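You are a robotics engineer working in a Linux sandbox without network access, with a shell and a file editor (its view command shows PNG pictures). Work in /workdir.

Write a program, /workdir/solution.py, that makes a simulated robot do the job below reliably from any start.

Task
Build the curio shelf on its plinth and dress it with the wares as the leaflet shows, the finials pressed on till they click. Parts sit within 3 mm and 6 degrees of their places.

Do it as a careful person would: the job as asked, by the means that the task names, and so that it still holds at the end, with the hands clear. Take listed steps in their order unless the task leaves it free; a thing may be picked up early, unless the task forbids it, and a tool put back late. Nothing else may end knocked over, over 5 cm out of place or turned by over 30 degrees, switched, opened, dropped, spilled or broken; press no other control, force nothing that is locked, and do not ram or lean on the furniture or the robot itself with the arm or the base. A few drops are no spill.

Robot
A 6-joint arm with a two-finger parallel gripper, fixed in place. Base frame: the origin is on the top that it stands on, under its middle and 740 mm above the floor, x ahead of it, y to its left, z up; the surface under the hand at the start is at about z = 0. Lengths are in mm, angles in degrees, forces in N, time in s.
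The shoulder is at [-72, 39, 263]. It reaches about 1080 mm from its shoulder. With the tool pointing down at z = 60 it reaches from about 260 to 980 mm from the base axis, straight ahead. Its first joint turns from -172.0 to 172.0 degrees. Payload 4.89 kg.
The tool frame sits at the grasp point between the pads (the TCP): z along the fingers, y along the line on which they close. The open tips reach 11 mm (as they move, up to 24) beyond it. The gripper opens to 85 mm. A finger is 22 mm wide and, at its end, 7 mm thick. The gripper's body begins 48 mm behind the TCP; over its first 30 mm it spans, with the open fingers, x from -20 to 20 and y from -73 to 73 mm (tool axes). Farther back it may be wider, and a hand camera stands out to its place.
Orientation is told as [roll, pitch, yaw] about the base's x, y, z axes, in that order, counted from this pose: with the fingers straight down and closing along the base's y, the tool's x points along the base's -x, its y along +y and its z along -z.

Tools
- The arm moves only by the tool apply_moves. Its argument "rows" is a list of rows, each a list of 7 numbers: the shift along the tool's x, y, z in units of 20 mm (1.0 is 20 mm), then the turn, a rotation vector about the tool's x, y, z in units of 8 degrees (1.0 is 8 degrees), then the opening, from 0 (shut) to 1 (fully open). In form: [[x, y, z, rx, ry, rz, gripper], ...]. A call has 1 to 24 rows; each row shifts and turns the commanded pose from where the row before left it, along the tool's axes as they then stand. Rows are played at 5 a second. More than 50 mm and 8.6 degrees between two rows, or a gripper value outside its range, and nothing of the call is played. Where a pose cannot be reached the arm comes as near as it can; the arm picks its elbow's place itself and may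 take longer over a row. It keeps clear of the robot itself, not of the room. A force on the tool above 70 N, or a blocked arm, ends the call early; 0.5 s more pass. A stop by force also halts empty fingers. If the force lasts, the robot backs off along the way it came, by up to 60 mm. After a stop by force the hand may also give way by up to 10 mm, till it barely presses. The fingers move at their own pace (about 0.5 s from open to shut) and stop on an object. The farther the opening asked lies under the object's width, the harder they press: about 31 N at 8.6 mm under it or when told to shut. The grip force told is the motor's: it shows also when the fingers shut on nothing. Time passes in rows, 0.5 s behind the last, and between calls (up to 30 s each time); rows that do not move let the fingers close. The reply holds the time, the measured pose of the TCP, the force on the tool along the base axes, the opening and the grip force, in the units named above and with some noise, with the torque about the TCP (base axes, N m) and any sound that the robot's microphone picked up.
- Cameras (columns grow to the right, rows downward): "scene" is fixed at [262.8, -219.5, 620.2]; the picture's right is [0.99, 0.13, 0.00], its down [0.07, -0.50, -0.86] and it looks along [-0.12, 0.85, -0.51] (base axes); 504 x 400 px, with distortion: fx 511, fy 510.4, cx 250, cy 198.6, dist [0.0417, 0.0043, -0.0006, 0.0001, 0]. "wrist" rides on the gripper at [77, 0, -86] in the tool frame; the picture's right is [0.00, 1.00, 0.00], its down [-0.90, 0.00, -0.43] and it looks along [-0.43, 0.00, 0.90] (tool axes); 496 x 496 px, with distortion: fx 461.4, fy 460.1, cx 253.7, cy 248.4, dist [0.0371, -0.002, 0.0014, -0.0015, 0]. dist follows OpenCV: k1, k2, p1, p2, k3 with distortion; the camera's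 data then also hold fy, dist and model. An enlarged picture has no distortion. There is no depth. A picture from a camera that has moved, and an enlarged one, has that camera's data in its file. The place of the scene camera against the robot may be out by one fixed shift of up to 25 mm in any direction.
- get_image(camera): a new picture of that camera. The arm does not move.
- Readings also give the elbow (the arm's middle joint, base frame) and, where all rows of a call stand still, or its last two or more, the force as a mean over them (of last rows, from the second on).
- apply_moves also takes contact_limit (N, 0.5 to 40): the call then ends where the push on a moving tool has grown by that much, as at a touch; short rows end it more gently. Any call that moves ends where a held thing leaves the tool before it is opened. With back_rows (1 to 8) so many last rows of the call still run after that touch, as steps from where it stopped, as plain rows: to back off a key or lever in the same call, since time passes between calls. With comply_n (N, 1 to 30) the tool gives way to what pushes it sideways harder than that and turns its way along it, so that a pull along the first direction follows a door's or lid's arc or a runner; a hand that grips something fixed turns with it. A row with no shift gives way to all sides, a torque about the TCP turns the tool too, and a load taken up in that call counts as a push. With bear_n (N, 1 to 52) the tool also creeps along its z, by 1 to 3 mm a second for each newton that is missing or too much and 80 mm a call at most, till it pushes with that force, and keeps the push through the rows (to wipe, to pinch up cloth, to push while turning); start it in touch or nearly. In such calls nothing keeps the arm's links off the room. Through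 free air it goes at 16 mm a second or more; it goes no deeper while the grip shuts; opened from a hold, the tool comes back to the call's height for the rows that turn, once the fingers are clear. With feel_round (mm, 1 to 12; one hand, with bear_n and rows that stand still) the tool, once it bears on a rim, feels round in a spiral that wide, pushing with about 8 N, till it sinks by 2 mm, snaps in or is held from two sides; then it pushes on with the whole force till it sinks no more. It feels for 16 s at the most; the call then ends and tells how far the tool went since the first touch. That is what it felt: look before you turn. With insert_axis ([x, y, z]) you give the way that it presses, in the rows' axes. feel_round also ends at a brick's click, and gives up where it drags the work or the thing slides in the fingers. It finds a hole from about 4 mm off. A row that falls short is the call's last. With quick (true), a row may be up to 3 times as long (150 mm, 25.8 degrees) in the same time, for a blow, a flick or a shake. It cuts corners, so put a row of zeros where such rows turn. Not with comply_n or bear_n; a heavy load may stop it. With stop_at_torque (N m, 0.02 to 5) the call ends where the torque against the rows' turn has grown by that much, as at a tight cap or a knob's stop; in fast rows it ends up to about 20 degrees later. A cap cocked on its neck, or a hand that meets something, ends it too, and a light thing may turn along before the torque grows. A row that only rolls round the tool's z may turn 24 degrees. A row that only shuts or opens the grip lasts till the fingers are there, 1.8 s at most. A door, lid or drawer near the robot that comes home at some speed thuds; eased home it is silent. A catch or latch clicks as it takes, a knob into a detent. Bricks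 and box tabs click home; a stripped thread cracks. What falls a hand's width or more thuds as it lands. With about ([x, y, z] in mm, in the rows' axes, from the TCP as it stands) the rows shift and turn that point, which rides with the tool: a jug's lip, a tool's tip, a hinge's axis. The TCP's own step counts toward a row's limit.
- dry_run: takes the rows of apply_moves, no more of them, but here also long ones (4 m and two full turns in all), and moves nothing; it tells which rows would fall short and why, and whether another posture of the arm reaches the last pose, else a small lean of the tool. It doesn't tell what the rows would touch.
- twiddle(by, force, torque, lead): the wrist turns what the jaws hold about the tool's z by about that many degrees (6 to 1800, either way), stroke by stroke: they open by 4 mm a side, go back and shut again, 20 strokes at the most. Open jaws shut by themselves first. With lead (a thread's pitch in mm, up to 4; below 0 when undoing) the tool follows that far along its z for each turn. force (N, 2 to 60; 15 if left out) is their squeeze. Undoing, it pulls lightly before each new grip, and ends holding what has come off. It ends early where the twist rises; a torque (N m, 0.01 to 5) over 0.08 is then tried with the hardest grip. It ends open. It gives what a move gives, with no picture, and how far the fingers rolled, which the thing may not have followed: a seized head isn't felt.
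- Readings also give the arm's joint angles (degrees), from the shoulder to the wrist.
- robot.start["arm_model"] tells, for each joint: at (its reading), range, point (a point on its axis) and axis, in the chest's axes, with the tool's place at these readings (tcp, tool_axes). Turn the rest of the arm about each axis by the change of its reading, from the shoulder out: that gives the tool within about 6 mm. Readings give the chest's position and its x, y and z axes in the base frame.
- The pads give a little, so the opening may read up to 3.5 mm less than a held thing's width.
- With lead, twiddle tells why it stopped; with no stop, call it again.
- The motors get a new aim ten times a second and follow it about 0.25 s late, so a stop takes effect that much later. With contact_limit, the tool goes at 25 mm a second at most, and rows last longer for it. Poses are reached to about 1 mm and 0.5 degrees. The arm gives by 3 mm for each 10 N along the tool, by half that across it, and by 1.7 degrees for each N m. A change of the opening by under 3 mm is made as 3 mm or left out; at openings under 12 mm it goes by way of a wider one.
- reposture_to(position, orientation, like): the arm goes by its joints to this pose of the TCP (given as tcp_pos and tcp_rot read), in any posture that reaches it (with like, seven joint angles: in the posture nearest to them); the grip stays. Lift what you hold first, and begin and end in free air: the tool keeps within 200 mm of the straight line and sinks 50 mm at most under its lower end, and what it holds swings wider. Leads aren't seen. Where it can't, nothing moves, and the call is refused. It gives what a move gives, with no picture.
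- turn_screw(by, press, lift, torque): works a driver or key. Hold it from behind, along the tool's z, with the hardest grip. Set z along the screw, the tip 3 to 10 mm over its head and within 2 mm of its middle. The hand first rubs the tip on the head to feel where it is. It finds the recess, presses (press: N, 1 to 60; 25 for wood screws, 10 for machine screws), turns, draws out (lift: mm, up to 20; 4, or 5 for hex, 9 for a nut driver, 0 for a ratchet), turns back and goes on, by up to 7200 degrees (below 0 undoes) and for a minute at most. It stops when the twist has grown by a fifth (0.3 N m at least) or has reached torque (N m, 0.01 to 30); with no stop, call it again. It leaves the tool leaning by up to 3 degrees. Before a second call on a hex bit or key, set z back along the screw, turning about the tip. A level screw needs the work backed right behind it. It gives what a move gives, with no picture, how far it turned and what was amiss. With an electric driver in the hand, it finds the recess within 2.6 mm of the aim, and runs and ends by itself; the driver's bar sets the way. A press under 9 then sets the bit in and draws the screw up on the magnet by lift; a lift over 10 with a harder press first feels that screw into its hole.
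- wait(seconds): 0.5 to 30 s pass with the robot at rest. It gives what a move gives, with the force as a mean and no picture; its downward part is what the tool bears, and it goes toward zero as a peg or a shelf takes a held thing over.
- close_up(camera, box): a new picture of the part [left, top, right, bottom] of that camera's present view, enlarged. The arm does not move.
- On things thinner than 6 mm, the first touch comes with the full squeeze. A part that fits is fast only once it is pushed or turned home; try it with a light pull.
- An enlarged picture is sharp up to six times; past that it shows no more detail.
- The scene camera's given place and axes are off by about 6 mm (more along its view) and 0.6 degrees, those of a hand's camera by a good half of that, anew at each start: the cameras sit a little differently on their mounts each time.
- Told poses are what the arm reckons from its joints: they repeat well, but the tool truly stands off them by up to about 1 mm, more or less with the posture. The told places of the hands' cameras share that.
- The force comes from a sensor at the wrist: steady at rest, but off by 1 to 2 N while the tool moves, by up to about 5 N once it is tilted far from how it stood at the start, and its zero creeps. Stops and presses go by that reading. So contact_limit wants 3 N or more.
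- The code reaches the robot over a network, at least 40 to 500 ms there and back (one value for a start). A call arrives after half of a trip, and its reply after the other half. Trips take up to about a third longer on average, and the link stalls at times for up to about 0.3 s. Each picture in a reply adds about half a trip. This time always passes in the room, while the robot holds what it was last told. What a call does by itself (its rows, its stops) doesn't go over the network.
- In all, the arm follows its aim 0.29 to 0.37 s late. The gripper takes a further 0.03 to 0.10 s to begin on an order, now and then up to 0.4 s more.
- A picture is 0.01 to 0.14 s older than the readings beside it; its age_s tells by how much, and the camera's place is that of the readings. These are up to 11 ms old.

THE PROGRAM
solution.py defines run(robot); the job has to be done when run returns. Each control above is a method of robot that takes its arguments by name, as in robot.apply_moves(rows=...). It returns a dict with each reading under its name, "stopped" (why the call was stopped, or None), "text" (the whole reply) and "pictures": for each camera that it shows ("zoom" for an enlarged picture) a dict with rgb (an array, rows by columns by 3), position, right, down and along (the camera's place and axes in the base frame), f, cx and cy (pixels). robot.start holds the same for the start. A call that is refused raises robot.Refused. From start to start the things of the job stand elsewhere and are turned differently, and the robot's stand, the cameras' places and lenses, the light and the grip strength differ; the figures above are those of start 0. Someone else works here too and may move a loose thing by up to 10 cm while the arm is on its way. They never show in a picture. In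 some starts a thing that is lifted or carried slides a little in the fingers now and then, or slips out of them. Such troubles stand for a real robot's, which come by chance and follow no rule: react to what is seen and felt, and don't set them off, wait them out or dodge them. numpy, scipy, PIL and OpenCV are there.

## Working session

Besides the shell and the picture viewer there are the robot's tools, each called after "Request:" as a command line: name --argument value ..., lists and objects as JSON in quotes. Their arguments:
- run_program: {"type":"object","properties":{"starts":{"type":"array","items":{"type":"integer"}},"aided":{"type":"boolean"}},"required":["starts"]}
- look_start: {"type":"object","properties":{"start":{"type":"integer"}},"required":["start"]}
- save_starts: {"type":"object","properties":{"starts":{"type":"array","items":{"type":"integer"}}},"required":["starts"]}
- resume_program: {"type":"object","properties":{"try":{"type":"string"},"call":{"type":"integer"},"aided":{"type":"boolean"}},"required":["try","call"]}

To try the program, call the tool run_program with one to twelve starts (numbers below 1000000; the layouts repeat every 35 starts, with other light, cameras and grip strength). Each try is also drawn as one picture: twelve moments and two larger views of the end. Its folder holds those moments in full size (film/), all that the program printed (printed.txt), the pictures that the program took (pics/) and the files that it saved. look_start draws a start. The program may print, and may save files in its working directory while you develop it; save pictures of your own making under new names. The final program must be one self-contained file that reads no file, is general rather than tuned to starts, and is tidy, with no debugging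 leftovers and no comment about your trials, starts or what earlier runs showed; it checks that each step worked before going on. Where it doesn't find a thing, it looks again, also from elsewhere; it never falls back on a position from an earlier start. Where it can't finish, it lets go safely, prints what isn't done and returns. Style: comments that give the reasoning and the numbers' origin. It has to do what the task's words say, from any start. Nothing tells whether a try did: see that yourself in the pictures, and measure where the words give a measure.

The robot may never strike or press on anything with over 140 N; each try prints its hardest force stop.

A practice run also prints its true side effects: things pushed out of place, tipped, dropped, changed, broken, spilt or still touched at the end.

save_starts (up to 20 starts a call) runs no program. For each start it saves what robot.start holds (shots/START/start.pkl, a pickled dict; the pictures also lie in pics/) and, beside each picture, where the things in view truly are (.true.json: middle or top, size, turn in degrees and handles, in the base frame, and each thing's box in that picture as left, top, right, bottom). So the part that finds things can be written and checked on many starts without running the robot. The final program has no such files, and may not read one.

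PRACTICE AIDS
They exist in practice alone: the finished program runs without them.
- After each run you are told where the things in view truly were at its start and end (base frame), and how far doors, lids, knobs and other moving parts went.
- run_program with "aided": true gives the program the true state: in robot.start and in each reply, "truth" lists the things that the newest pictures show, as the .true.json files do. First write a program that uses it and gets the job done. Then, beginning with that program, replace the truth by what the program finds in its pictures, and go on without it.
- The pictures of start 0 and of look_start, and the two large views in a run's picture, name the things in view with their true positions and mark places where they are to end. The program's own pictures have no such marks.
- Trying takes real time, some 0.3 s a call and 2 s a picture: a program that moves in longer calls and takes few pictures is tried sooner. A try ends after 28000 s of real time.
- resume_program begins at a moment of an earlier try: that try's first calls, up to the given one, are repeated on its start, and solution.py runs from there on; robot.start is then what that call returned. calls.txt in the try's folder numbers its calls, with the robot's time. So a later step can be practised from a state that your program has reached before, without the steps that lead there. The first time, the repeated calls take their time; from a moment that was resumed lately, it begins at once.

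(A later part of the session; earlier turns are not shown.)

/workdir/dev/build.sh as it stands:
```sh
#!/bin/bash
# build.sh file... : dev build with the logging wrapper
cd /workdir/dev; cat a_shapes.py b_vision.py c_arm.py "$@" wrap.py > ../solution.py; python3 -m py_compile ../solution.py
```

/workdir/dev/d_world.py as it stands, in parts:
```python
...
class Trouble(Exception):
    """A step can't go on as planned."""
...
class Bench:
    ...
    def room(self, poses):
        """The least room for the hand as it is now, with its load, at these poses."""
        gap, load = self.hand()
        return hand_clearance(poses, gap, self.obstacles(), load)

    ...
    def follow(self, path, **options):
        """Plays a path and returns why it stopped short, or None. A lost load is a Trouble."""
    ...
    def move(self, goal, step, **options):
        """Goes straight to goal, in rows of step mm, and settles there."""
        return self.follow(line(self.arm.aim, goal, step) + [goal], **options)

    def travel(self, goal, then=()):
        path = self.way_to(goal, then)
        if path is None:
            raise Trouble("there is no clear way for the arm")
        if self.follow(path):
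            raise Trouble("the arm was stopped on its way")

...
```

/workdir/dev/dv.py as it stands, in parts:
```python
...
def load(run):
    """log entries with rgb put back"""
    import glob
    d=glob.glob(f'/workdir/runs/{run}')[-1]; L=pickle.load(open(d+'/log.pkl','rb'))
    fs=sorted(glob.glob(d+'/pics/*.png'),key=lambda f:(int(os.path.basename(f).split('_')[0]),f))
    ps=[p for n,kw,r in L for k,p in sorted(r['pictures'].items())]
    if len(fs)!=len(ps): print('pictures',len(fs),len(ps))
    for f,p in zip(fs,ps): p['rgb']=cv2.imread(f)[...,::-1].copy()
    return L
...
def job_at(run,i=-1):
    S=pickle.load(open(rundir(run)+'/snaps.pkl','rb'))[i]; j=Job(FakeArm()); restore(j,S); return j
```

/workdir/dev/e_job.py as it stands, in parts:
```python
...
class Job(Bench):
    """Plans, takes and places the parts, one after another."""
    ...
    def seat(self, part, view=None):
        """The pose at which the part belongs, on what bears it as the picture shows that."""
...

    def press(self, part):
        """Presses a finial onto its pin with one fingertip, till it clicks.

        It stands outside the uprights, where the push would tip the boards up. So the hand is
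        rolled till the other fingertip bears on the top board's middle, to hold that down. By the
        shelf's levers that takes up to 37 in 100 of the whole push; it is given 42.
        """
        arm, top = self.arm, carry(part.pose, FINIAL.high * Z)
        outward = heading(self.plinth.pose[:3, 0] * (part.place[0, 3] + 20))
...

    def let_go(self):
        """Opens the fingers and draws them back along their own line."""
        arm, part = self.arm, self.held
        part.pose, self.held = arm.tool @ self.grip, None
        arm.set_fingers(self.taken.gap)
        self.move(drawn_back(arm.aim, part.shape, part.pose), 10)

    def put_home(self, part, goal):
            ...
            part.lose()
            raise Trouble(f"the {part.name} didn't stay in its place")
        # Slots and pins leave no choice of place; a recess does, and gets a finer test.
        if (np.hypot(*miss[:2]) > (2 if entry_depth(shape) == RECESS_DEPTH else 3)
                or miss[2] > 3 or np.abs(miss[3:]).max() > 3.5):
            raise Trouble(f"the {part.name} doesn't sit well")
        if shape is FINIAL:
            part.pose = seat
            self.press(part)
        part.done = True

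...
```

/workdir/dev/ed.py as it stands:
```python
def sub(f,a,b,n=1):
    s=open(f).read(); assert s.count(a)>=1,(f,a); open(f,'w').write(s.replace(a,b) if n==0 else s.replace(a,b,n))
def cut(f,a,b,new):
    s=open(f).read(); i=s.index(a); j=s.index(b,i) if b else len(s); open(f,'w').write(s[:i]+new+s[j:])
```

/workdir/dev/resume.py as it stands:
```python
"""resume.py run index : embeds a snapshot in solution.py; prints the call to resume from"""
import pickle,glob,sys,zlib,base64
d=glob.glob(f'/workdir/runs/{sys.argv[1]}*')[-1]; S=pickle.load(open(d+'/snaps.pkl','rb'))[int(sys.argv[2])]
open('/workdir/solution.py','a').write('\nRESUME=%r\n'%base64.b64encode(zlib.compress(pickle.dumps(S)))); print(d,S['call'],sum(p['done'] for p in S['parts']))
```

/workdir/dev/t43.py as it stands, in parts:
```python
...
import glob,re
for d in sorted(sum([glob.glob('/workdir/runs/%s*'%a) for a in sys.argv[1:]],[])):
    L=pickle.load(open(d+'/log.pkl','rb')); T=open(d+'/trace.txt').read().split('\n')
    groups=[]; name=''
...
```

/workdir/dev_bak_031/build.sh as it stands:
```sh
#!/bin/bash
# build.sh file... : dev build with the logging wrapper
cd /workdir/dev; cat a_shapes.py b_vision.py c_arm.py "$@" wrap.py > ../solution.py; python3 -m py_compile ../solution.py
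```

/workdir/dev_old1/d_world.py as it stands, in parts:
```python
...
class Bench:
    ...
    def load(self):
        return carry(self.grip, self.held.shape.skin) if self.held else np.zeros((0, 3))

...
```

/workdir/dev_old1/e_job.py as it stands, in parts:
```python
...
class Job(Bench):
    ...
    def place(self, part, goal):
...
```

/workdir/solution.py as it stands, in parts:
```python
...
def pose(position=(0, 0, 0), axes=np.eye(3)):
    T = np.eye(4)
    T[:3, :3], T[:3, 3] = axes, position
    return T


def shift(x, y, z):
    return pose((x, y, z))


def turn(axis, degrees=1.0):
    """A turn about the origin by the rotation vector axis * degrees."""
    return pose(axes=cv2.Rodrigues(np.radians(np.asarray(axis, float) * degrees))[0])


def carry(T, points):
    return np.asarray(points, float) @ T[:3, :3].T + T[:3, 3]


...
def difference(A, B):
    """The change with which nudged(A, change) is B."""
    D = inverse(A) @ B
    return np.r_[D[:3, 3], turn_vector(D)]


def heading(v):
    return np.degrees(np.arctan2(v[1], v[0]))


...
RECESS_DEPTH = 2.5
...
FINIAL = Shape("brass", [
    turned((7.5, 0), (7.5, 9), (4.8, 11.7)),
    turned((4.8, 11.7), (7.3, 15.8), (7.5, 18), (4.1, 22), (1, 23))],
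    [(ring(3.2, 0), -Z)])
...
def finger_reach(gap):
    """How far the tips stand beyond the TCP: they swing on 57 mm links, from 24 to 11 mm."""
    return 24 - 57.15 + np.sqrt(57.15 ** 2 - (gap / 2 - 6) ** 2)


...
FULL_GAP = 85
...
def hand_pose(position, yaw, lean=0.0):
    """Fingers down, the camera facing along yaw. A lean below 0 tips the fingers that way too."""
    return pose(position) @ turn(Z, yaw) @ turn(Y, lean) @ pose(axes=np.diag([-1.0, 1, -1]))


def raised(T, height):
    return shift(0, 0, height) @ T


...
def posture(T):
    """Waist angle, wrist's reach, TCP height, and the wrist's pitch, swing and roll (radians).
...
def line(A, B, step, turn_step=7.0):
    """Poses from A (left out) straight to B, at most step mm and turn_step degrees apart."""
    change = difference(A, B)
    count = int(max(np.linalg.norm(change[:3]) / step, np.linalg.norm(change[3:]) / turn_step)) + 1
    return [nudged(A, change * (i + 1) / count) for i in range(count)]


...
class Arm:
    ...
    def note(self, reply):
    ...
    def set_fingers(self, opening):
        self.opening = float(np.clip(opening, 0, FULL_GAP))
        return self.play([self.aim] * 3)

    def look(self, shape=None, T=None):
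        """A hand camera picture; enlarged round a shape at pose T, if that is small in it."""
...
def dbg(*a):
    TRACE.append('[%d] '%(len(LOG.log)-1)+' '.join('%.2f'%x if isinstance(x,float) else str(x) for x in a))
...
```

```bash
cd /workdir/dev; cat > x8.py <<'E'

def _press(s,part,off,gap0):
    arm, top = s.arm, carry(part.pose, FINIAL.high * Z)
    outward = heading(s.plinth.pose[:3, 0] * (part.place[0, 3] + 20))
    tip, axis = FULL_GAP / 2 + 3.7, carry(turn(Z, outward), Y)
    roll = np.degrees(np.arcsin((FINIAL.high[2] + RECESS_DEPTH - gap0) / (2 * tip)))
    tools = [hand_pose(top, outward - 90 * side) @ turn(X, -side * roll)
             @ shift(0, -side * (tip+off), -finger_reach(FULL_GAP)) for side in (1, -1)]
    arm.set_fingers(FULL_GAP)
    tool = min(tools, key=lambda T: abs(posture(T)[5]) + 10 * (s.room([raised(T, 15)]) < 5))
    s.travel(raised(tool, 25), [tool])
    s.move(raised(tool, 3), 6, contact_limit=5)
    fingertip, clicks = carry(inverse(tool), top), arm.clicks
    rest = arm.force, arm.moment @ axis
    R=turn(Z,outward)[:3,:3].T
    for i in range(45):
        push = arm.force - rest[0]
        on_finial = push[2] / 2 - 500 * (arm.moment @ axis - rest[1]) / tip
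        if arm.clicks > clicks or push[2] > 42: break
        stray = (top - carry(arm.tool, fingertip))[:2]
        s.follow([shift(*0.6 * stray, -1.5) @ arm.aim])
        dbg(' press',R@(arm.force-rest[0]),'on',on_finial,'roll',difference(tool,arm.tool)[3:],'tip',R@(top - carry(arm.tool, fingertip)),arm.clicks-clicks)
    if arm.clicks==clicks:
        arm.robot.get_image(camera='wrist')
        r=arm.robot.get_image(camera='scene')['pictures']['scene']
        l=np.array([r[k] for k in('right','down','along')])@(top-r['position']); u=l[:2]/l[2]*r['f']+[r['cx'],r['cy']]
        arm.robot.close_up(camera='scene',box=[int(v) for v in (u[0]-45,max(0,u[1]-45),u[0]+45,max(0,u[1]-45)+90)])
    s.follow(line(arm.aim, raised(tool, 3), 1.5) + line(raised(tool, 3), raised(tool, 30), 9))
    dbg('RESULT',off,gap0,arm.clicks>clicks); print('RESULT',off,gap0,arm.clicks>clicks,push[2].round(),on_finial.round())
    return arm.clicks>clicks
def _b(s):
    arm=s.arm; arm.note(arm.robot.start); arm.aim=arm.tool; arm.opening=arm.gap; part=s.parts[14]
    part.pose=s.seat(part); part.pose=s.seat(part,arm.look())
    for off,g in TRIALS:
        if _press(s,part,off,g): break
Job.build=_b
TRIALS=[(0,3),(-4,3),(-5.5,3),(4,3)]
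E
./build.sh d_world.py e_job.py; python3 resume.py 033_start12 18; cat x8.py >> ../solution.py
```

```text
/workdir/runs/033_start12 630 14
```

Request:
resume_program --try "033_start12" --call 663 --aided true

```text
start 12: the program ran to its end; ended at 981 s after 45 calls; force stops 0; side effects: none; picture: runs/036_start12/film.png
truly, at the start (base frame, mm): shelf plinth middle [255.0, -613.0, 11.0], turned -96.0 degrees; medium upright middle [404.0, -309.0, 48.0], turned -78.0 degrees; medium upright middle [418.0, -371.0, 48.0], turned -78.0 degrees; tallest upright middle [391.0, -246.0, 73.0], turned -78.0 degrees; short upright middle [424.0, -403.0, 38.0], turned -78.0 degrees; tall upright middle [398.0, -277.0, 63.0], turned -78.0 degrees; short upright middle [411.0, -340.0, 38.0], turned -78.0 degrees; long shelf board middle [270.0, -823.0, 5.0], turned -172.0 degrees; short shelf board middle [511.0, -862.0, 5.0], turned 7.0 degrees; top shelf board middle [379.0, -593.0, 9.0], turned -102.0 degrees; show cup middle [125.0, -490.0, 14.0], turned -29.0 degrees; show cup middle [119.0, -577.0, 14.0], turned -109.0 degrees; show cup middle [191.0, -411.0, 14.0], turned -99.0 degrees; bud vase middle [239.0, -330.0, 40.0], turned 2.0 degrees; show teapot middle [100.0, -679.0, 25.0], turned -32.0 degrees; show teapot lid middle [69.0, -774.0, 14.0], turned -27.0 degrees
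truly, at the end (base frame, mm): shelf plinth middle [255.0, -613.0, 11.0], turned -96.0 degrees; medium upright middle [266.0, -493.0, 52.0], turned 84.0 degrees; medium upright middle [255.0, -613.0, 52.0], turned -96.0 degrees; tallest upright middle [243.0, -732.0, 77.0], turned -96.0 degrees; short upright middle [250.0, -664.0, 162.0], turned -95.0 degrees; short upright middle [253.0, -637.0, 112.0], turned -96.0 degrees; long shelf board middle [259.0, -565.0, 87.0], turned -96.0 degrees; short shelf board middle [248.0, -685.0, 137.0], turned -96.0 degrees; top shelf board middle [257.0, -592.0, 191.0], turned -95.0 degrees; show cup middle [262.0, -553.0, 33.0], turned -26.0 degrees; show cup middle [259.0, -569.0, 103.0], turned 54.0 degrees; show cup middle [247.0, -699.0, 153.0], turned 69.0 degrees; bud vase middle [248.0, -676.0, 59.0], turned 11.0 degrees; show teapot middle [100.0, -679.0, 25.0], turned -32.0 degrees; show teapot lid middle [69.0, -774.0, 14.0], turned -27.0 degrees; brass finial middle [249.0, -682.0, 204.0], turned -53.0 degrees
RESULT 0 3 False 43.0 26.0
RESULT -4 3 True 17.0 14.0
calls 46 real 31 cpu 1
```

```bash
cd /workdir/runs/036_start12; cat trace.txt | cut -c1-150; ls pics | tail
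```

```text
[2]  shelf [ 0.62  0.28  0.38 -0.   -0.01  0.41] 0.88 0.99112743 557.95
[2]  bearer [-0.03 -0.05  0.2   0.   -0.01  0.13] 0.98 0.98807895 425.29
[7]  press [ 0.51 -0.06  0.3 ] on 0.00 roll [-0.09  0.16 -0.19] tip [-0.53 -0.59 -1.49] 0
[8]  press [-0.38 -0.23  1.8 ] on -0.61 roll [ 0.01  0.06 -0.16] tip [ 0.21  0.08 -0.57] 0
[9]  press [-0.48 -0.24  3.6 ] on 1.84 roll [ 0.31  0.06 -0.16] tip [ 0.13 -0.03 -0.32] 0
[10]  press [-0.71  0.14  5.9 ] on 3.40 roll [ 0.51  0.06 -0.16] tip [-0.65 -0.3   0.22] 0
[11]  press [-0.54  0.46  7.9 ] on 5.38 roll [ 0.71  0.06 -0.16] tip [-0.68  0.1   0.45] 0
[12]  press [0.  0.  9.2] on 7.11 roll [ 0.81  0.06 -0.16] tip [-0.45 -0.18  0.77] 0
[13]  press [-0.04 -0.71 10.7 ] on 8.62 roll [ 1.01  0.06 -0.16] tip [ 0.05 -0.14  1.4 ] 0
[14]  press [-0.27  0.78 13.2 ] on 9.86 roll [ 1.11 -0.04 -0.14] tip [-0.46  0.02  1.62] 0
[15]  press [ 0.86 -0.63 15.9 ] on 11.07 roll [ 1.31 -0.11 -0.01] tip [-0.15  0.13  1.65] 0
[16]  press [-0.1  -1.21 20.2 ] on 11.78 roll [ 1.41 -0.11 -0.01] tip [-0.35  0.11  1.67] 0
[17]  press [ 0.26 -0.68 22.2 ] on 13.77 roll [ 1.51 -0.13 -0.11] tip [-0.06  0.15  1.69] 0
[18]  press [ 0.23 -1.49 24.3 ] on 15.22 roll [ 1.61 -0.11 -0.01] tip [ 0.07 -0.05  1.71] 0
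[19]  press [ 0.22 -0.18 27.3 ] on 17.12 roll [ 1.71 -0.11 -0.01] tip [-0.13  0.03  1.72] 0
[20]  press [-0.09 -0.11 29.8 ] on 17.78 roll [ 1.81 -0.11 -0.01] tip [-0.24  0.12  1.74] 0
[21]  press [-0.05 -1.81 30.9 ] on 18.89 roll [ 1.91 -0.11 -0.01] tip [ 0.08 -0.05  1.76] 0
[22]  press [-1.02 -0.99 34.9 ] on 20.73 roll [ 1.91 -0.11 -0.01] tip [-0.32  0.01  1.86] 0
[23]  press [-0.98 -1.49 37.4 ] on 22.38 roll [ 1.91 -0.11 -0.01] tip [-0.3  -0.29  1.86] 0
[24]  press [-1.22 -2.21 41.  ] on 23.40 roll [ 2.01 -0.11 -0.01] tip [-0.49 -0.4   1.88] 0
[25]  press [-1.24 -0.71 42.9 ] on 24.75 roll [ 2.11 -0.2   0.01] tip [-0.19 -0.27  1.89] 0
[29] RESULT 0 3 False
[34]  press [ 0.21 -0.08 -0.2 ] on 0.00 roll [-0.09  0.09  0.35] tip [-0.14  0.71 -1.92] 0
[35]  press [-1.03 -0.89  0.  ] on -0.21 roll [-0.09  0.09  0.35] tip [0.41 0.15 0.38] 0
[36]  press [-1.38 -0.32  1.  ] on 1.86 roll [0.01 0.11 0.45] tip [-0.33 -0.53  0.61] 0
[37]  press [-0.32  0.27  3.6 ] on 3.98 roll [0.31 0.09 0.35] tip [ 0.13 -0.07  0.88] 0
[38]  press [0.18 0.22 4.9 ] on 5.28 roll [ 0.51 -0.01  0.37] tip [-0.46 -0.22  1.12] 0
[39]  press [0.38 0.23 6.7 ] on 5.63 roll [ 0.71 -0.01  0.37] tip [-0.5   0.18  1.37] 0
[40]  press [ 0.85 -0.53  7.9 ] on 7.25 roll [ 0.81 -0.01  0.37] tip [-0.27 -0.1   2.2 ] 0
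[41]  press [ 0.77 -0.84 11.4 ] on 8.33 roll [ 1.01 -0.01  0.37] tip [-0.58 -0.03  2.34] 0
[42]  press [ 0.31 -1.28 13.4 ] on 10.75 roll [1.11 0.09 0.35] tip [-0.56 -0.23  2.37] 0
[43]  press [ 0.62 -0.25 16.3 ] on 12.40 roll [ 1.41 -0.    0.37] tip [-0.47 -0.02  2.24] 0
[44]  press [ 0.47  0.34 16.9 ] on 14.53 roll [ 1.41 -0.    0.37] tip [-0.17  0.01  3.04] 1
[45] RESULT -4 3 True
720_wrist.json
720_wrist.png
721_wrist.json
721_wrist.png
745_wrist.json
745_wrist.png
746_scene.json
746_scene.png
747_zoom.json
747_zoom.png
```

View /workdir/runs/036_start12/pics/747_zoom.png

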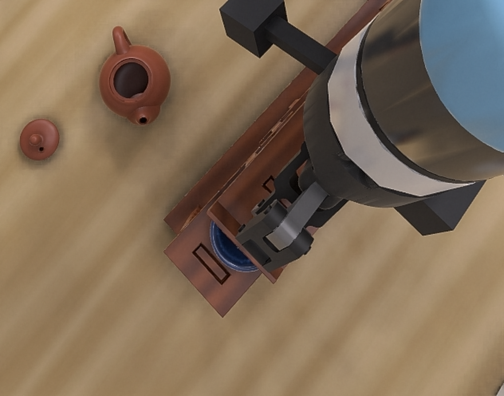

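View /workdir/runs/036_start12/pics/745_wrist.png

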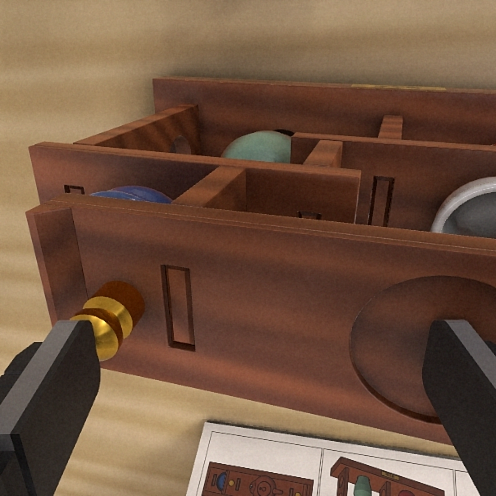

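```bash
cd /workdir/dev; cat > multi.py <<'E'
"""multi.py pattern then-pattern run... : embeds snapshots for several resumes; resume at the first line matching then-pattern after pattern"""
import pickle,glob,sys,zlib,base64
out={}
for run in sys.argv[3:]:
    d=glob.glob(f'/workdir/runs/{run}')[-1]; T=open(d+'/trace.txt').read().split('\n')
    i=next(i for i,l in enumerate(T) if sys.argv[1] in l); j=next(j for j in range(i,len(T)) if sys.argv[2] in T[j])
    call=int(T[j][1:T[j].index(']')]); S=[S for S in pickle.load(open(d+'/snaps.pkl','rb')) if S['call']<=call][-1]
    L=pickle.load(open(d+'/log.pkl','rb')); pos=[r['tcp_pos'] for n,k,r in L[:call+1] if 'tcp_pos' in r][-1]
    out[tuple(pos)]=base64.b64encode(zlib.compress(pickle.dumps(S))); print(run,call)
open('/workdir/solution.py','a').write('''
MULTI=%r
_run2=run
def run(robot):
    global RESUME
    RESUME=MULTI[min(MULTI,key=lambda k:np.linalg.norm(np.array(k)-robot.start['tcp_pos']))]
    _run2(robot)
'''%out)
E
./build.sh d_world.py e_job.py; python3 multi.py "== right finial put_home" " placed" 033_start9 033_start8 032_start7 032_start10 032_start16 032_start13; sed -i 's/^TRIALS=.*/TRIALS=[(-4,3),(-5.5,3),(-4,3),(-2.5,3),(3,3)]/' x8.py; cat x8.py >> ../solution.py
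```

```text
033_start9 727
033_start8 643Traceback (most recent call last):
  File "/workdir/dev/multi.py", line 6, in <module>
    i=next(i for i,l in enumerate(T) if sys.argv[1] in l); j=next(j for j in range(i,len(T)) if sys.argv[2] in T[j])
StopIteration
```

```bash
cd /workdir/dev; grep "finial" ../runs/032_start7/trace.txt | grep == | cut -c1-100; ./build.sh d_world.py e_job.py; python3 multi.py "== right finial" " placed" 033_start9 033_start8 032_start7 032_start10 032_start16 032_start13;  cat x8.py >> ../solution.py
```

```text
[510] == left finial aside [ 212.99 -898.16    7.43] [ 557.76 -256.58    7.43] [ -5. 101.  64.] [  5
[535] == left finial aside [ 553.83 -249.5     7.46] [ 557.76 -256.58    0.  ] [ 6. 38. 82.] [-35. 1
[555] == left finial home [ 558.22 -257.22    0.05] [ 261.98 -471.61  192.55] [-0. 90. -1.] [ 0. 90.
[604] == right finial aside [ 282.05 -866.92    7.41] [ 557.76 -256.58    7.41] [ 0. 90. 13.] [ 0. 9
[624] == right finial aside [ 556.47 -258.45    7.53] [ 557.76 -256.58    0.  ] [-38. 116.  29.] [ 3
[644] == right finial home [ 557.54 -256.91   -0.02] [ 259.48 -651.52  191.31] [-0. 90.  9.] [ 0. 90
[695] == right finial home [ 259.92 -651.48  191.69] [ 259.92 -651.48  191.69] [-0. 90.  6.] [-0. 90
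[746] == right finial home [ 260.14 -651.88  191.72] [ 260.14 -651.88  191.72] [24. 88.  5.] [24. 88
[797] == right finial home [ 261.16 -652.05  192.04] [ 261.16 -652.05  192.04] [ -21.  102. -152.] [
033_start9 727
033_start8 643
032_start7 673
032_start10 701
032_start16 647
032_start13 711
```

Request:
resume_program --try "033_start9" --call 727 --aided true

```text
start 9: the program ran to its end; ended at 1123 s after 17 calls; force stops 0; side effects: none; picture: runs/037_start9/film.png
truly, at the start (base frame, mm): shelf plinth middle [270.0, -604.0, 11.0], turned -100.0 degrees; medium upright middle [393.0, -309.0, 48.0], turned -95.0 degrees; medium upright middle [388.0, -373.0, 48.0], turned -95.0 degrees; short upright middle [385.0, -405.0, 38.0], turned -95.0 degrees; tall upright middle [396.0, -277.0, 63.0], turned -95.0 degrees; short upright middle [391.0, -341.0, 38.0], turned -95.0 degrees; long shelf board middle [498.0, -898.0, 5.0], turned -8.0 degrees; short shelf board middle [316.0, -951.0, 5.0], turned -166.0 degrees; top shelf board middle [407.0, -682.0, 9.0], turned -89.0 degrees; show cup middle [70.0, -482.0, 14.0], turned -6.0 degrees; show cup middle [142.0, -278.0, 14.0], turned 19.0 degrees; show cup middle [223.0, -372.0, 14.0], turned -118.0 degrees; bud vase middle [243.0, -227.0, 40.0], turned 28.0 degrees; show teapot middle [126.0, -714.0, 25.0], turned -15.0 degrees; show teapot lid middle [207.0, -823.0, 14.0], turned -118.0 degrees; brass finial middle [281.0, -855.0, 8.0], turned -91.0 degrees
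truly, at the end (base frame, mm): shelf plinth middle [270.0, -604.0, 11.0], turned -100.0 degrees; medium upright middle [291.0, -486.0, 52.0], turned 80.0 degrees; medium upright middle [270.0, -604.0, 52.0], turned -100.0 degrees; tallest upright middle [249.0, -722.0, 77.0], turned -100.0 degrees; short upright middle [261.0, -654.0, 162.0], turned -100.0 degrees; tall upright middle [285.0, -513.0, 137.0], turned -100.0 degrees; short upright middle [266.0, -627.0, 112.0], turned -100.0 degrees; long shelf board middle [278.0, -556.0, 87.0], turned -100.0 degrees; short shelf board middle [257.0, -675.0, 137.0], turned -100.0 degrees; top shelf board middle [273.0, -584.0, 191.0], turned 80.0 degrees; show cup middle [281.0, -545.0, 33.0], turned 14.0 degrees; show cup middle [277.0, -561.0, 103.0], turned -19.0 degrees; show cup middle [255.0, -689.0, 153.0], turned 43.0 degrees; bud vase middle [260.0, -664.0, 59.0], turned -180.0 degrees; show teapot middle [126.0, -714.0, 25.0], turned -15.0 degrees; show teapot lid middle [207.0, -823.0, 14.0], turned -118.0 degrees
RESULT -4 3 True 16.0 12.0
calls 18 real 12 cpu 1
```

Request:
resume_program --try "033_start8" --call 643 --aided true

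```text
start 8: the program ran to its end; ended at 1174 s after 17 calls; force stops 0; side effects: none; picture: runs/038_start8/film.png
truly, at the start (base frame, mm): shelf plinth middle [248.0, 598.0, 11.0], turned 46.0 degrees; medium upright middle [-41.0, 529.0, 48.0], turned 26.0 degrees; medium upright middle [16.0, 556.0, 48.0], turned 26.0 degrees; tallest upright middle [-99.0, 501.0, 73.0], turned 26.0 degrees; short upright middle [45.0, 570.0, 38.0], turned 26.0 degrees; tall upright middle [-70.0, 515.0, 63.0], turned 26.0 degrees; short upright middle [-12.0, 543.0, 38.0], turned 26.0 degrees; long shelf board middle [357.0, 866.0, 5.0], turned 46.0 degrees; short shelf board middle [247.0, 884.0, 5.0], turned 45.0 degrees; top shelf board middle [136.0, 710.0, 9.0], turned 45.0 degrees; show cup middle [292.0, 417.0, 14.0], turned -34.0 degrees; show cup middle [136.0, 285.0, 14.0], turned -140.0 degrees; show cup middle [62.0, 431.0, 14.0], turned -140.0 degrees; bud vase middle [199.0, 398.0, 40.0], turned 114.0 degrees; show teapot middle [433.0, 778.0, 25.0], turned -104.0 degrees; show teapot lid middle [405.0, 627.0, 14.0], turned 59.0 degrees
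truly, at the end (base frame, mm): shelf plinth middle [248.0, 598.0, 11.0], turned 46.0 degrees; medium upright middle [164.0, 512.0, 52.0], turned -134.0 degrees; medium upright middle [248.0, 598.0, 52.0], turned 46.0 degrees; tallest upright middle [331.0, 684.0, 77.0], turned 46.0 degrees; short upright middle [283.0, 635.0, 162.0], turned 46.0 degrees; tall upright middle [183.0, 531.0, 137.0], turned 46.0 degrees; short upright middle [264.0, 615.0, 112.0], turned 46.0 degrees; long shelf board middle [214.0, 563.0, 87.0], turned 46.0 degrees; short shelf board middle [298.0, 649.0, 137.0], turned 46.0 degrees; top shelf board middle [233.0, 583.0, 191.0], turned 46.0 degrees; show cup middle [206.0, 556.0, 33.0], turned -30.0 degrees; show cup middle [217.0, 566.0, 103.0], turned -114.0 degrees; show cup middle [308.0, 660.0, 153.0], turned -156.0 degrees; bud vase middle [292.0, 642.0, 59.0], turned 123.0 degrees; show teapot middle [433.0, 778.0, 25.0], turned -104.0 degrees; show teapot lid middle [405.0, 627.0, 14.0], turned 59.0 degrees
RESULT -4 3 True 18.0 14.0
calls 18 real 13 cpu 1
```

Request:
resume_program --try "032_start7" --call 673 --aided true

```text
start 7: the program ran to its end; ended at 1082 s after 17 calls; force stops 0; side effects: none; picture: runs/039_start7/film.png
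truly, at the start (base frame, mm): shelf plinth middle [260.0, -580.0, 11.0], turned -90.0 degrees; medium upright middle [386.0, -337.0, 48.0], turned -76.0 degrees; medium upright middle [401.0, -399.0, 48.0], turned -76.0 degrees; tallest upright middle [370.0, -275.0, 73.0], turned -76.0 degrees; short upright middle [409.0, -430.0, 38.0], turned -76.0 degrees; tall upright middle [378.0, -306.0, 63.0], turned -76.0 degrees; short upright middle [393.0, -368.0, 38.0], turned -76.0 degrees; long shelf board middle [384.0, -822.0, 5.0], turned -91.0 degrees; short shelf board middle [538.0, -884.0, 5.0], turned 166.0 degrees; top shelf board middle [412.0, -597.0, 9.0], turned -80.0 degrees; show cup middle [131.0, -556.0, 14.0], turned -169.0 degrees; show cup middle [216.0, -355.0, 14.0], turned -145.0 degrees; show cup middle [225.0, -255.0, 14.0], turned -165.0 degrees; bud vase middle [64.0, -421.0, 40.0], turned -166.0 degrees; show teapot lid middle [303.0, -797.0, 14.0], turned -148.0 degrees; brass finial middle [202.0, -902.0, 8.0], turned -152.0 degrees
truly, at the end (base frame, mm): shelf plinth middle [260.0, -580.0, 11.0], turned -90.0 degrees; medium upright middle [260.0, -460.0, 52.0], turned -90.0 degrees; medium upright middle [260.0, -580.0, 52.0], turned -90.0 degrees; tallest upright middle [260.0, -700.0, 77.0], turned -90.0 degrees; short upright middle [259.0, -632.0, 162.0], turned -90.0 degrees; tall upright middle [260.0, -488.0, 137.0], turned -90.0 degrees; short upright middle [260.0, -604.0, 112.0], turned -90.0 degrees; long shelf board middle [260.0, -532.0, 87.0], turned -90.0 degrees; short shelf board middle [260.0, -653.0, 137.0], turned -90.0 degrees; top shelf board middle [260.0, -560.0, 191.0], turned -90.0 degrees; show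 cup middle [260.0, -521.0, 33.0], turned -159.0 degrees; show cup middle [261.0, -536.0, 103.0], turned 9.0 degrees; show cup middle [259.0, -668.0, 153.0], turned -165.0 degrees; bud vase middle [261.0, -643.0, 59.0], turned -116.0 degrees; show teapot lid middle [303.0, -797.0, 14.0], turned -148.0 degrees; brass finial middle [259.0, -650.0, 204.0], turned 137.0 degrees
RESULT -4 3 True 16.0 13.0
calls 18 real 12 cpu 1
```

```bash
cd /workdir/dev; cat ed.py; python3 - <<'E'
from ed import *
cut('e_job.py','    def press(self, part):','    def let_go(self):','''    def press(self, part, offset):
        """Presses a finial onto its pin with one fingertip, and returns whether it clicked.

        It stands outside the uprights, where a push of 8 N tips the boards up. So the hand is
        rolled till the other fingertip hangs 3 mm over the top board's middle, to hold that down.
        A push beside the axis would cant the finial and jam it, and a rolled fingertip bears with
        its inner edge: that edge is put on the axis, or offset mm outside it.
        """
        arm, top = self.arm, carry(part.pose, FINIAL.high * Z)
        outward = heading(self.plinth.pose[:3, 0] * (part.place[0, 3] + 20))
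        roll = np.degrees(np.arcsin((FINIAL.high[2] + RECESS_DEPTH - 3) / (FULL_GAP + 7.5)))
        tools = [hand_pose(top, outward - 90 * side) @ turn(X, -side * roll)
                 @ shift(0, side * (offset - FULL_GAP / 2), -finger_reach(FULL_GAP)) for side in (1, -1)]
        arm.set_fingers(FULL_GAP)
        tool = min(tools, key=lambda T: abs(posture(T)[5]) + 10 * (self.room([raised(T, 15)]) < 5))
        self.travel(raised(tool, 25), [tool])
        self.move(raised(tool, 3), 6, contact_limit=5)
        fingertip, clicks, rest = carry(inverse(tool), top), arm.clicks, arm.force[2]
        # Each step adds some 2.5 N; the click takes about 14 on the finial, and both tips share the push.
        for _ in range(30):
            # The arm gives sideways too: keep over the pin.
            stray = (top - carry(arm.tool, fingertip))[:2]
            self.follow([shift(*0.6 * stray, -1.5) @ arm.aim])
            if arm.clicks > clicks or arm.force[2] - rest > 42:
                break
        dbg(' press',offset,arm.force[2]-rest,arm.clicks-clicks)
        self.follow(line(arm.aim, raised(tool, 3), 1.5) + line(raised(tool, 3), raised(tool, 30), 9))
        return arm.clicks > clicks

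''')
sub('e_job.py','''            self.press(part)
''','''            if not any(self.press(part, offset) for offset in (0.3, 1.5, -1)):
                raise Trouble(f"the {part.name} didn't click")
''')
E
cat > drops.py <<'E'
from dv import *
import glob,re
for d in sorted(sum([glob.glob('/workdir/runs/%s*'%a) for a in sys.argv[1:]],[])):
    try: L=pickle.load(open(d+'/log.pkl','rb')); T=open(d+'/trace.txt').read().split('\n')
    except Exception: continue
    call=lambda l:int(l[1:l.index(']')])
    ng=sum(' gap ' in l for l in T); n=0
    for i,l in enumerate(T):
        if ' gap ' in l: g=call(l)
        if 'DROP' in l:
            n+=1
            c=call(l); print(os.path.basename(d),l[l.index('DROP')+5:][:22],'dt %.1f'%(L[c][2]['t']-L[g][2]['t']),'from',np.round(L[g][2]['tcp_pos']),'at',l[l.rindex('['):],L[c][2].get('heard'), '| next',[x[x.index(']')+1:][:60] for x in T[i+2:] if '==' in x or 'TROUBLE' in x][:1])
    print('   ',os.path.basename(d),'grips',ng,'drops',n)
E
OMP_NUM_THREADS=1 python3 drops.py 028 029 030 031 032 033 | cut -c1-230
```

```text
def sub(f,a,b,n=1):
    s=open(f).read(); assert s.count(a)>=1,(f,a); open(f,'w').write(s.replace(a,b) if n==0 else s.replace(a,b,n))
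def cut(f,a,b,new):
    s=open(f).read(); i=s.index(a); j=s.index(b,i) if b else len(s); open(f,'w').write(s[:i]+new+s[j:])
    028_start27 grips 0 drops 0
    029_start27 grips 6 drops 0
    030_start0 grips 8 drops 0
    030_start1 grips 3 drops 0
    030_start2 grips 8 drops 0
    030_start3 grips 8 drops 0
030_start4 t: 315.6 dt 2.6 from [ 213. -295.   57.] at [159] DROP t: 315.6 None | next [' TROUBLE the vase slipped out of the fingers']
    030_start4 grips 9 drops 1
    030_start5 grips 1 drops 0
    031_start0 grips 22 drops 0
    031_start1 grips 13 drops 0
031_start2 left medium upright st dt 9.6 from [ 358. -272.   65.] at [ 247.81 -660.01   81.78] None | next [' TROUBLE the left medium upright is not to be seen']
    031_start2 grips 1 drops 1
    031_start4 grips 22 drops 0
031_start5 right finial stopped i dt 1.8 from [ 470. -420.   27.] at [ 449.3  -401.59   31.3 ] None | next [' == right finial home [ 455.96 -408.39   -0.01] [ 642.42 -27']
    031_start5 grips 22 drops 1
    031_start7 grips 9 drops 0
032_start10 top board stopped in r dt 6.3 from [ 96. 677.  22.] at [ 96.63 678.61 184.89] thud | next [' == top board home [ 96.46 679.34  -0.46] [324.97 470.43 181']
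032_start10 left finial stopped in dt 6.0 from [268. 739.  26.] at [287.98 728.47 162.22] thud | next [' == left finial aside [264.2  751.13   7.45] [507.51 511.99 ']
    032_start10 grips 24 drops 2
    032_start11 grips 9 drops 0
    032_start12 grips 9 drops 0
032_start13 long board stopped in  dt 2.4 from [ 370. -878.   22.] at [ 368.35 -874.76   29.81] None | next [' == long board home [ 368.93 -874.84   -0.31] [ 106.31 -524.']
032_start13 short board stopped in dt 2.1 from [ 450. -874.   23.] at [ 448.68 -849.74   29.16] None | next [' == short board home [ 447.9  -851.27   -0.22] [ 111.5  -645']
032_start13 left finial stopped in dt 7.4 from [ 348. -522.   28.] at [ 341.76 -586.42  129.82] thud | next [' == left finial aside [ 246.88 -563.09    7.49] [ 337.55 -62']
032_start13 teapot stopped in row  dt 6.4 from [ 143. -818.   27.] at [ 141.06 -818.29  205.33] thud | next [' == teapot home [ 188.1  -768.43   -0.07] [ 106.9  -554.47  ']
    032_start13 grips 26 drops 4
    032_start14 grips 18 drops 0
    032_start15 grips 0 drops 0
    032_start16 grips 23 drops 0
    032_start3 grips 24 drops 0
    032_start6 grips 9 drops 0
    032_start7 grips 25 drops 0
    032_start8 grips 0 drops 0
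    032_start9 grips 9 drops 0
    033_start11 grips 21 drops 0
    033_start12 grips 23 drops 0
    033_start14 grips 7 drops 0
    033_start15 grips 21 drops 0
033_start2 vase None 37.20 [  69. dt 9.5 from [ 208. -283.   52.] at [  69.42 -618.88   40.76] None | next [' TROUBLE the vase is not to be seen']
    033_start2 grips 7 drops 1
033_start6 tallest upright stoppe dt 4.6 from [ 388. -239.  116.] at [ 387.74 -238.75  129.02] None | next [' TROUBLE the tallest upright is not to be seen']
    033_start6 grips 3 drops 1
    033_start8 grips 22 drops 0
033_start9 top board stopped in r dt 2.2 from [ 408. -681.   21.] at [ 407.62 -681.13   30.53] None | next [' == top board put_home [ 406.02 -681.13    0.22] [ 273.78 -5']
033_start9 right finial stopped i dt 8.3 from [ 281. -859.   26.] at [ 133.75 -455.    236.76] thud | next [' == right finial put_aside [ 177.92 -479.68    7.46] [ 125.9']
    033_start9 grips 27 drops 2
```

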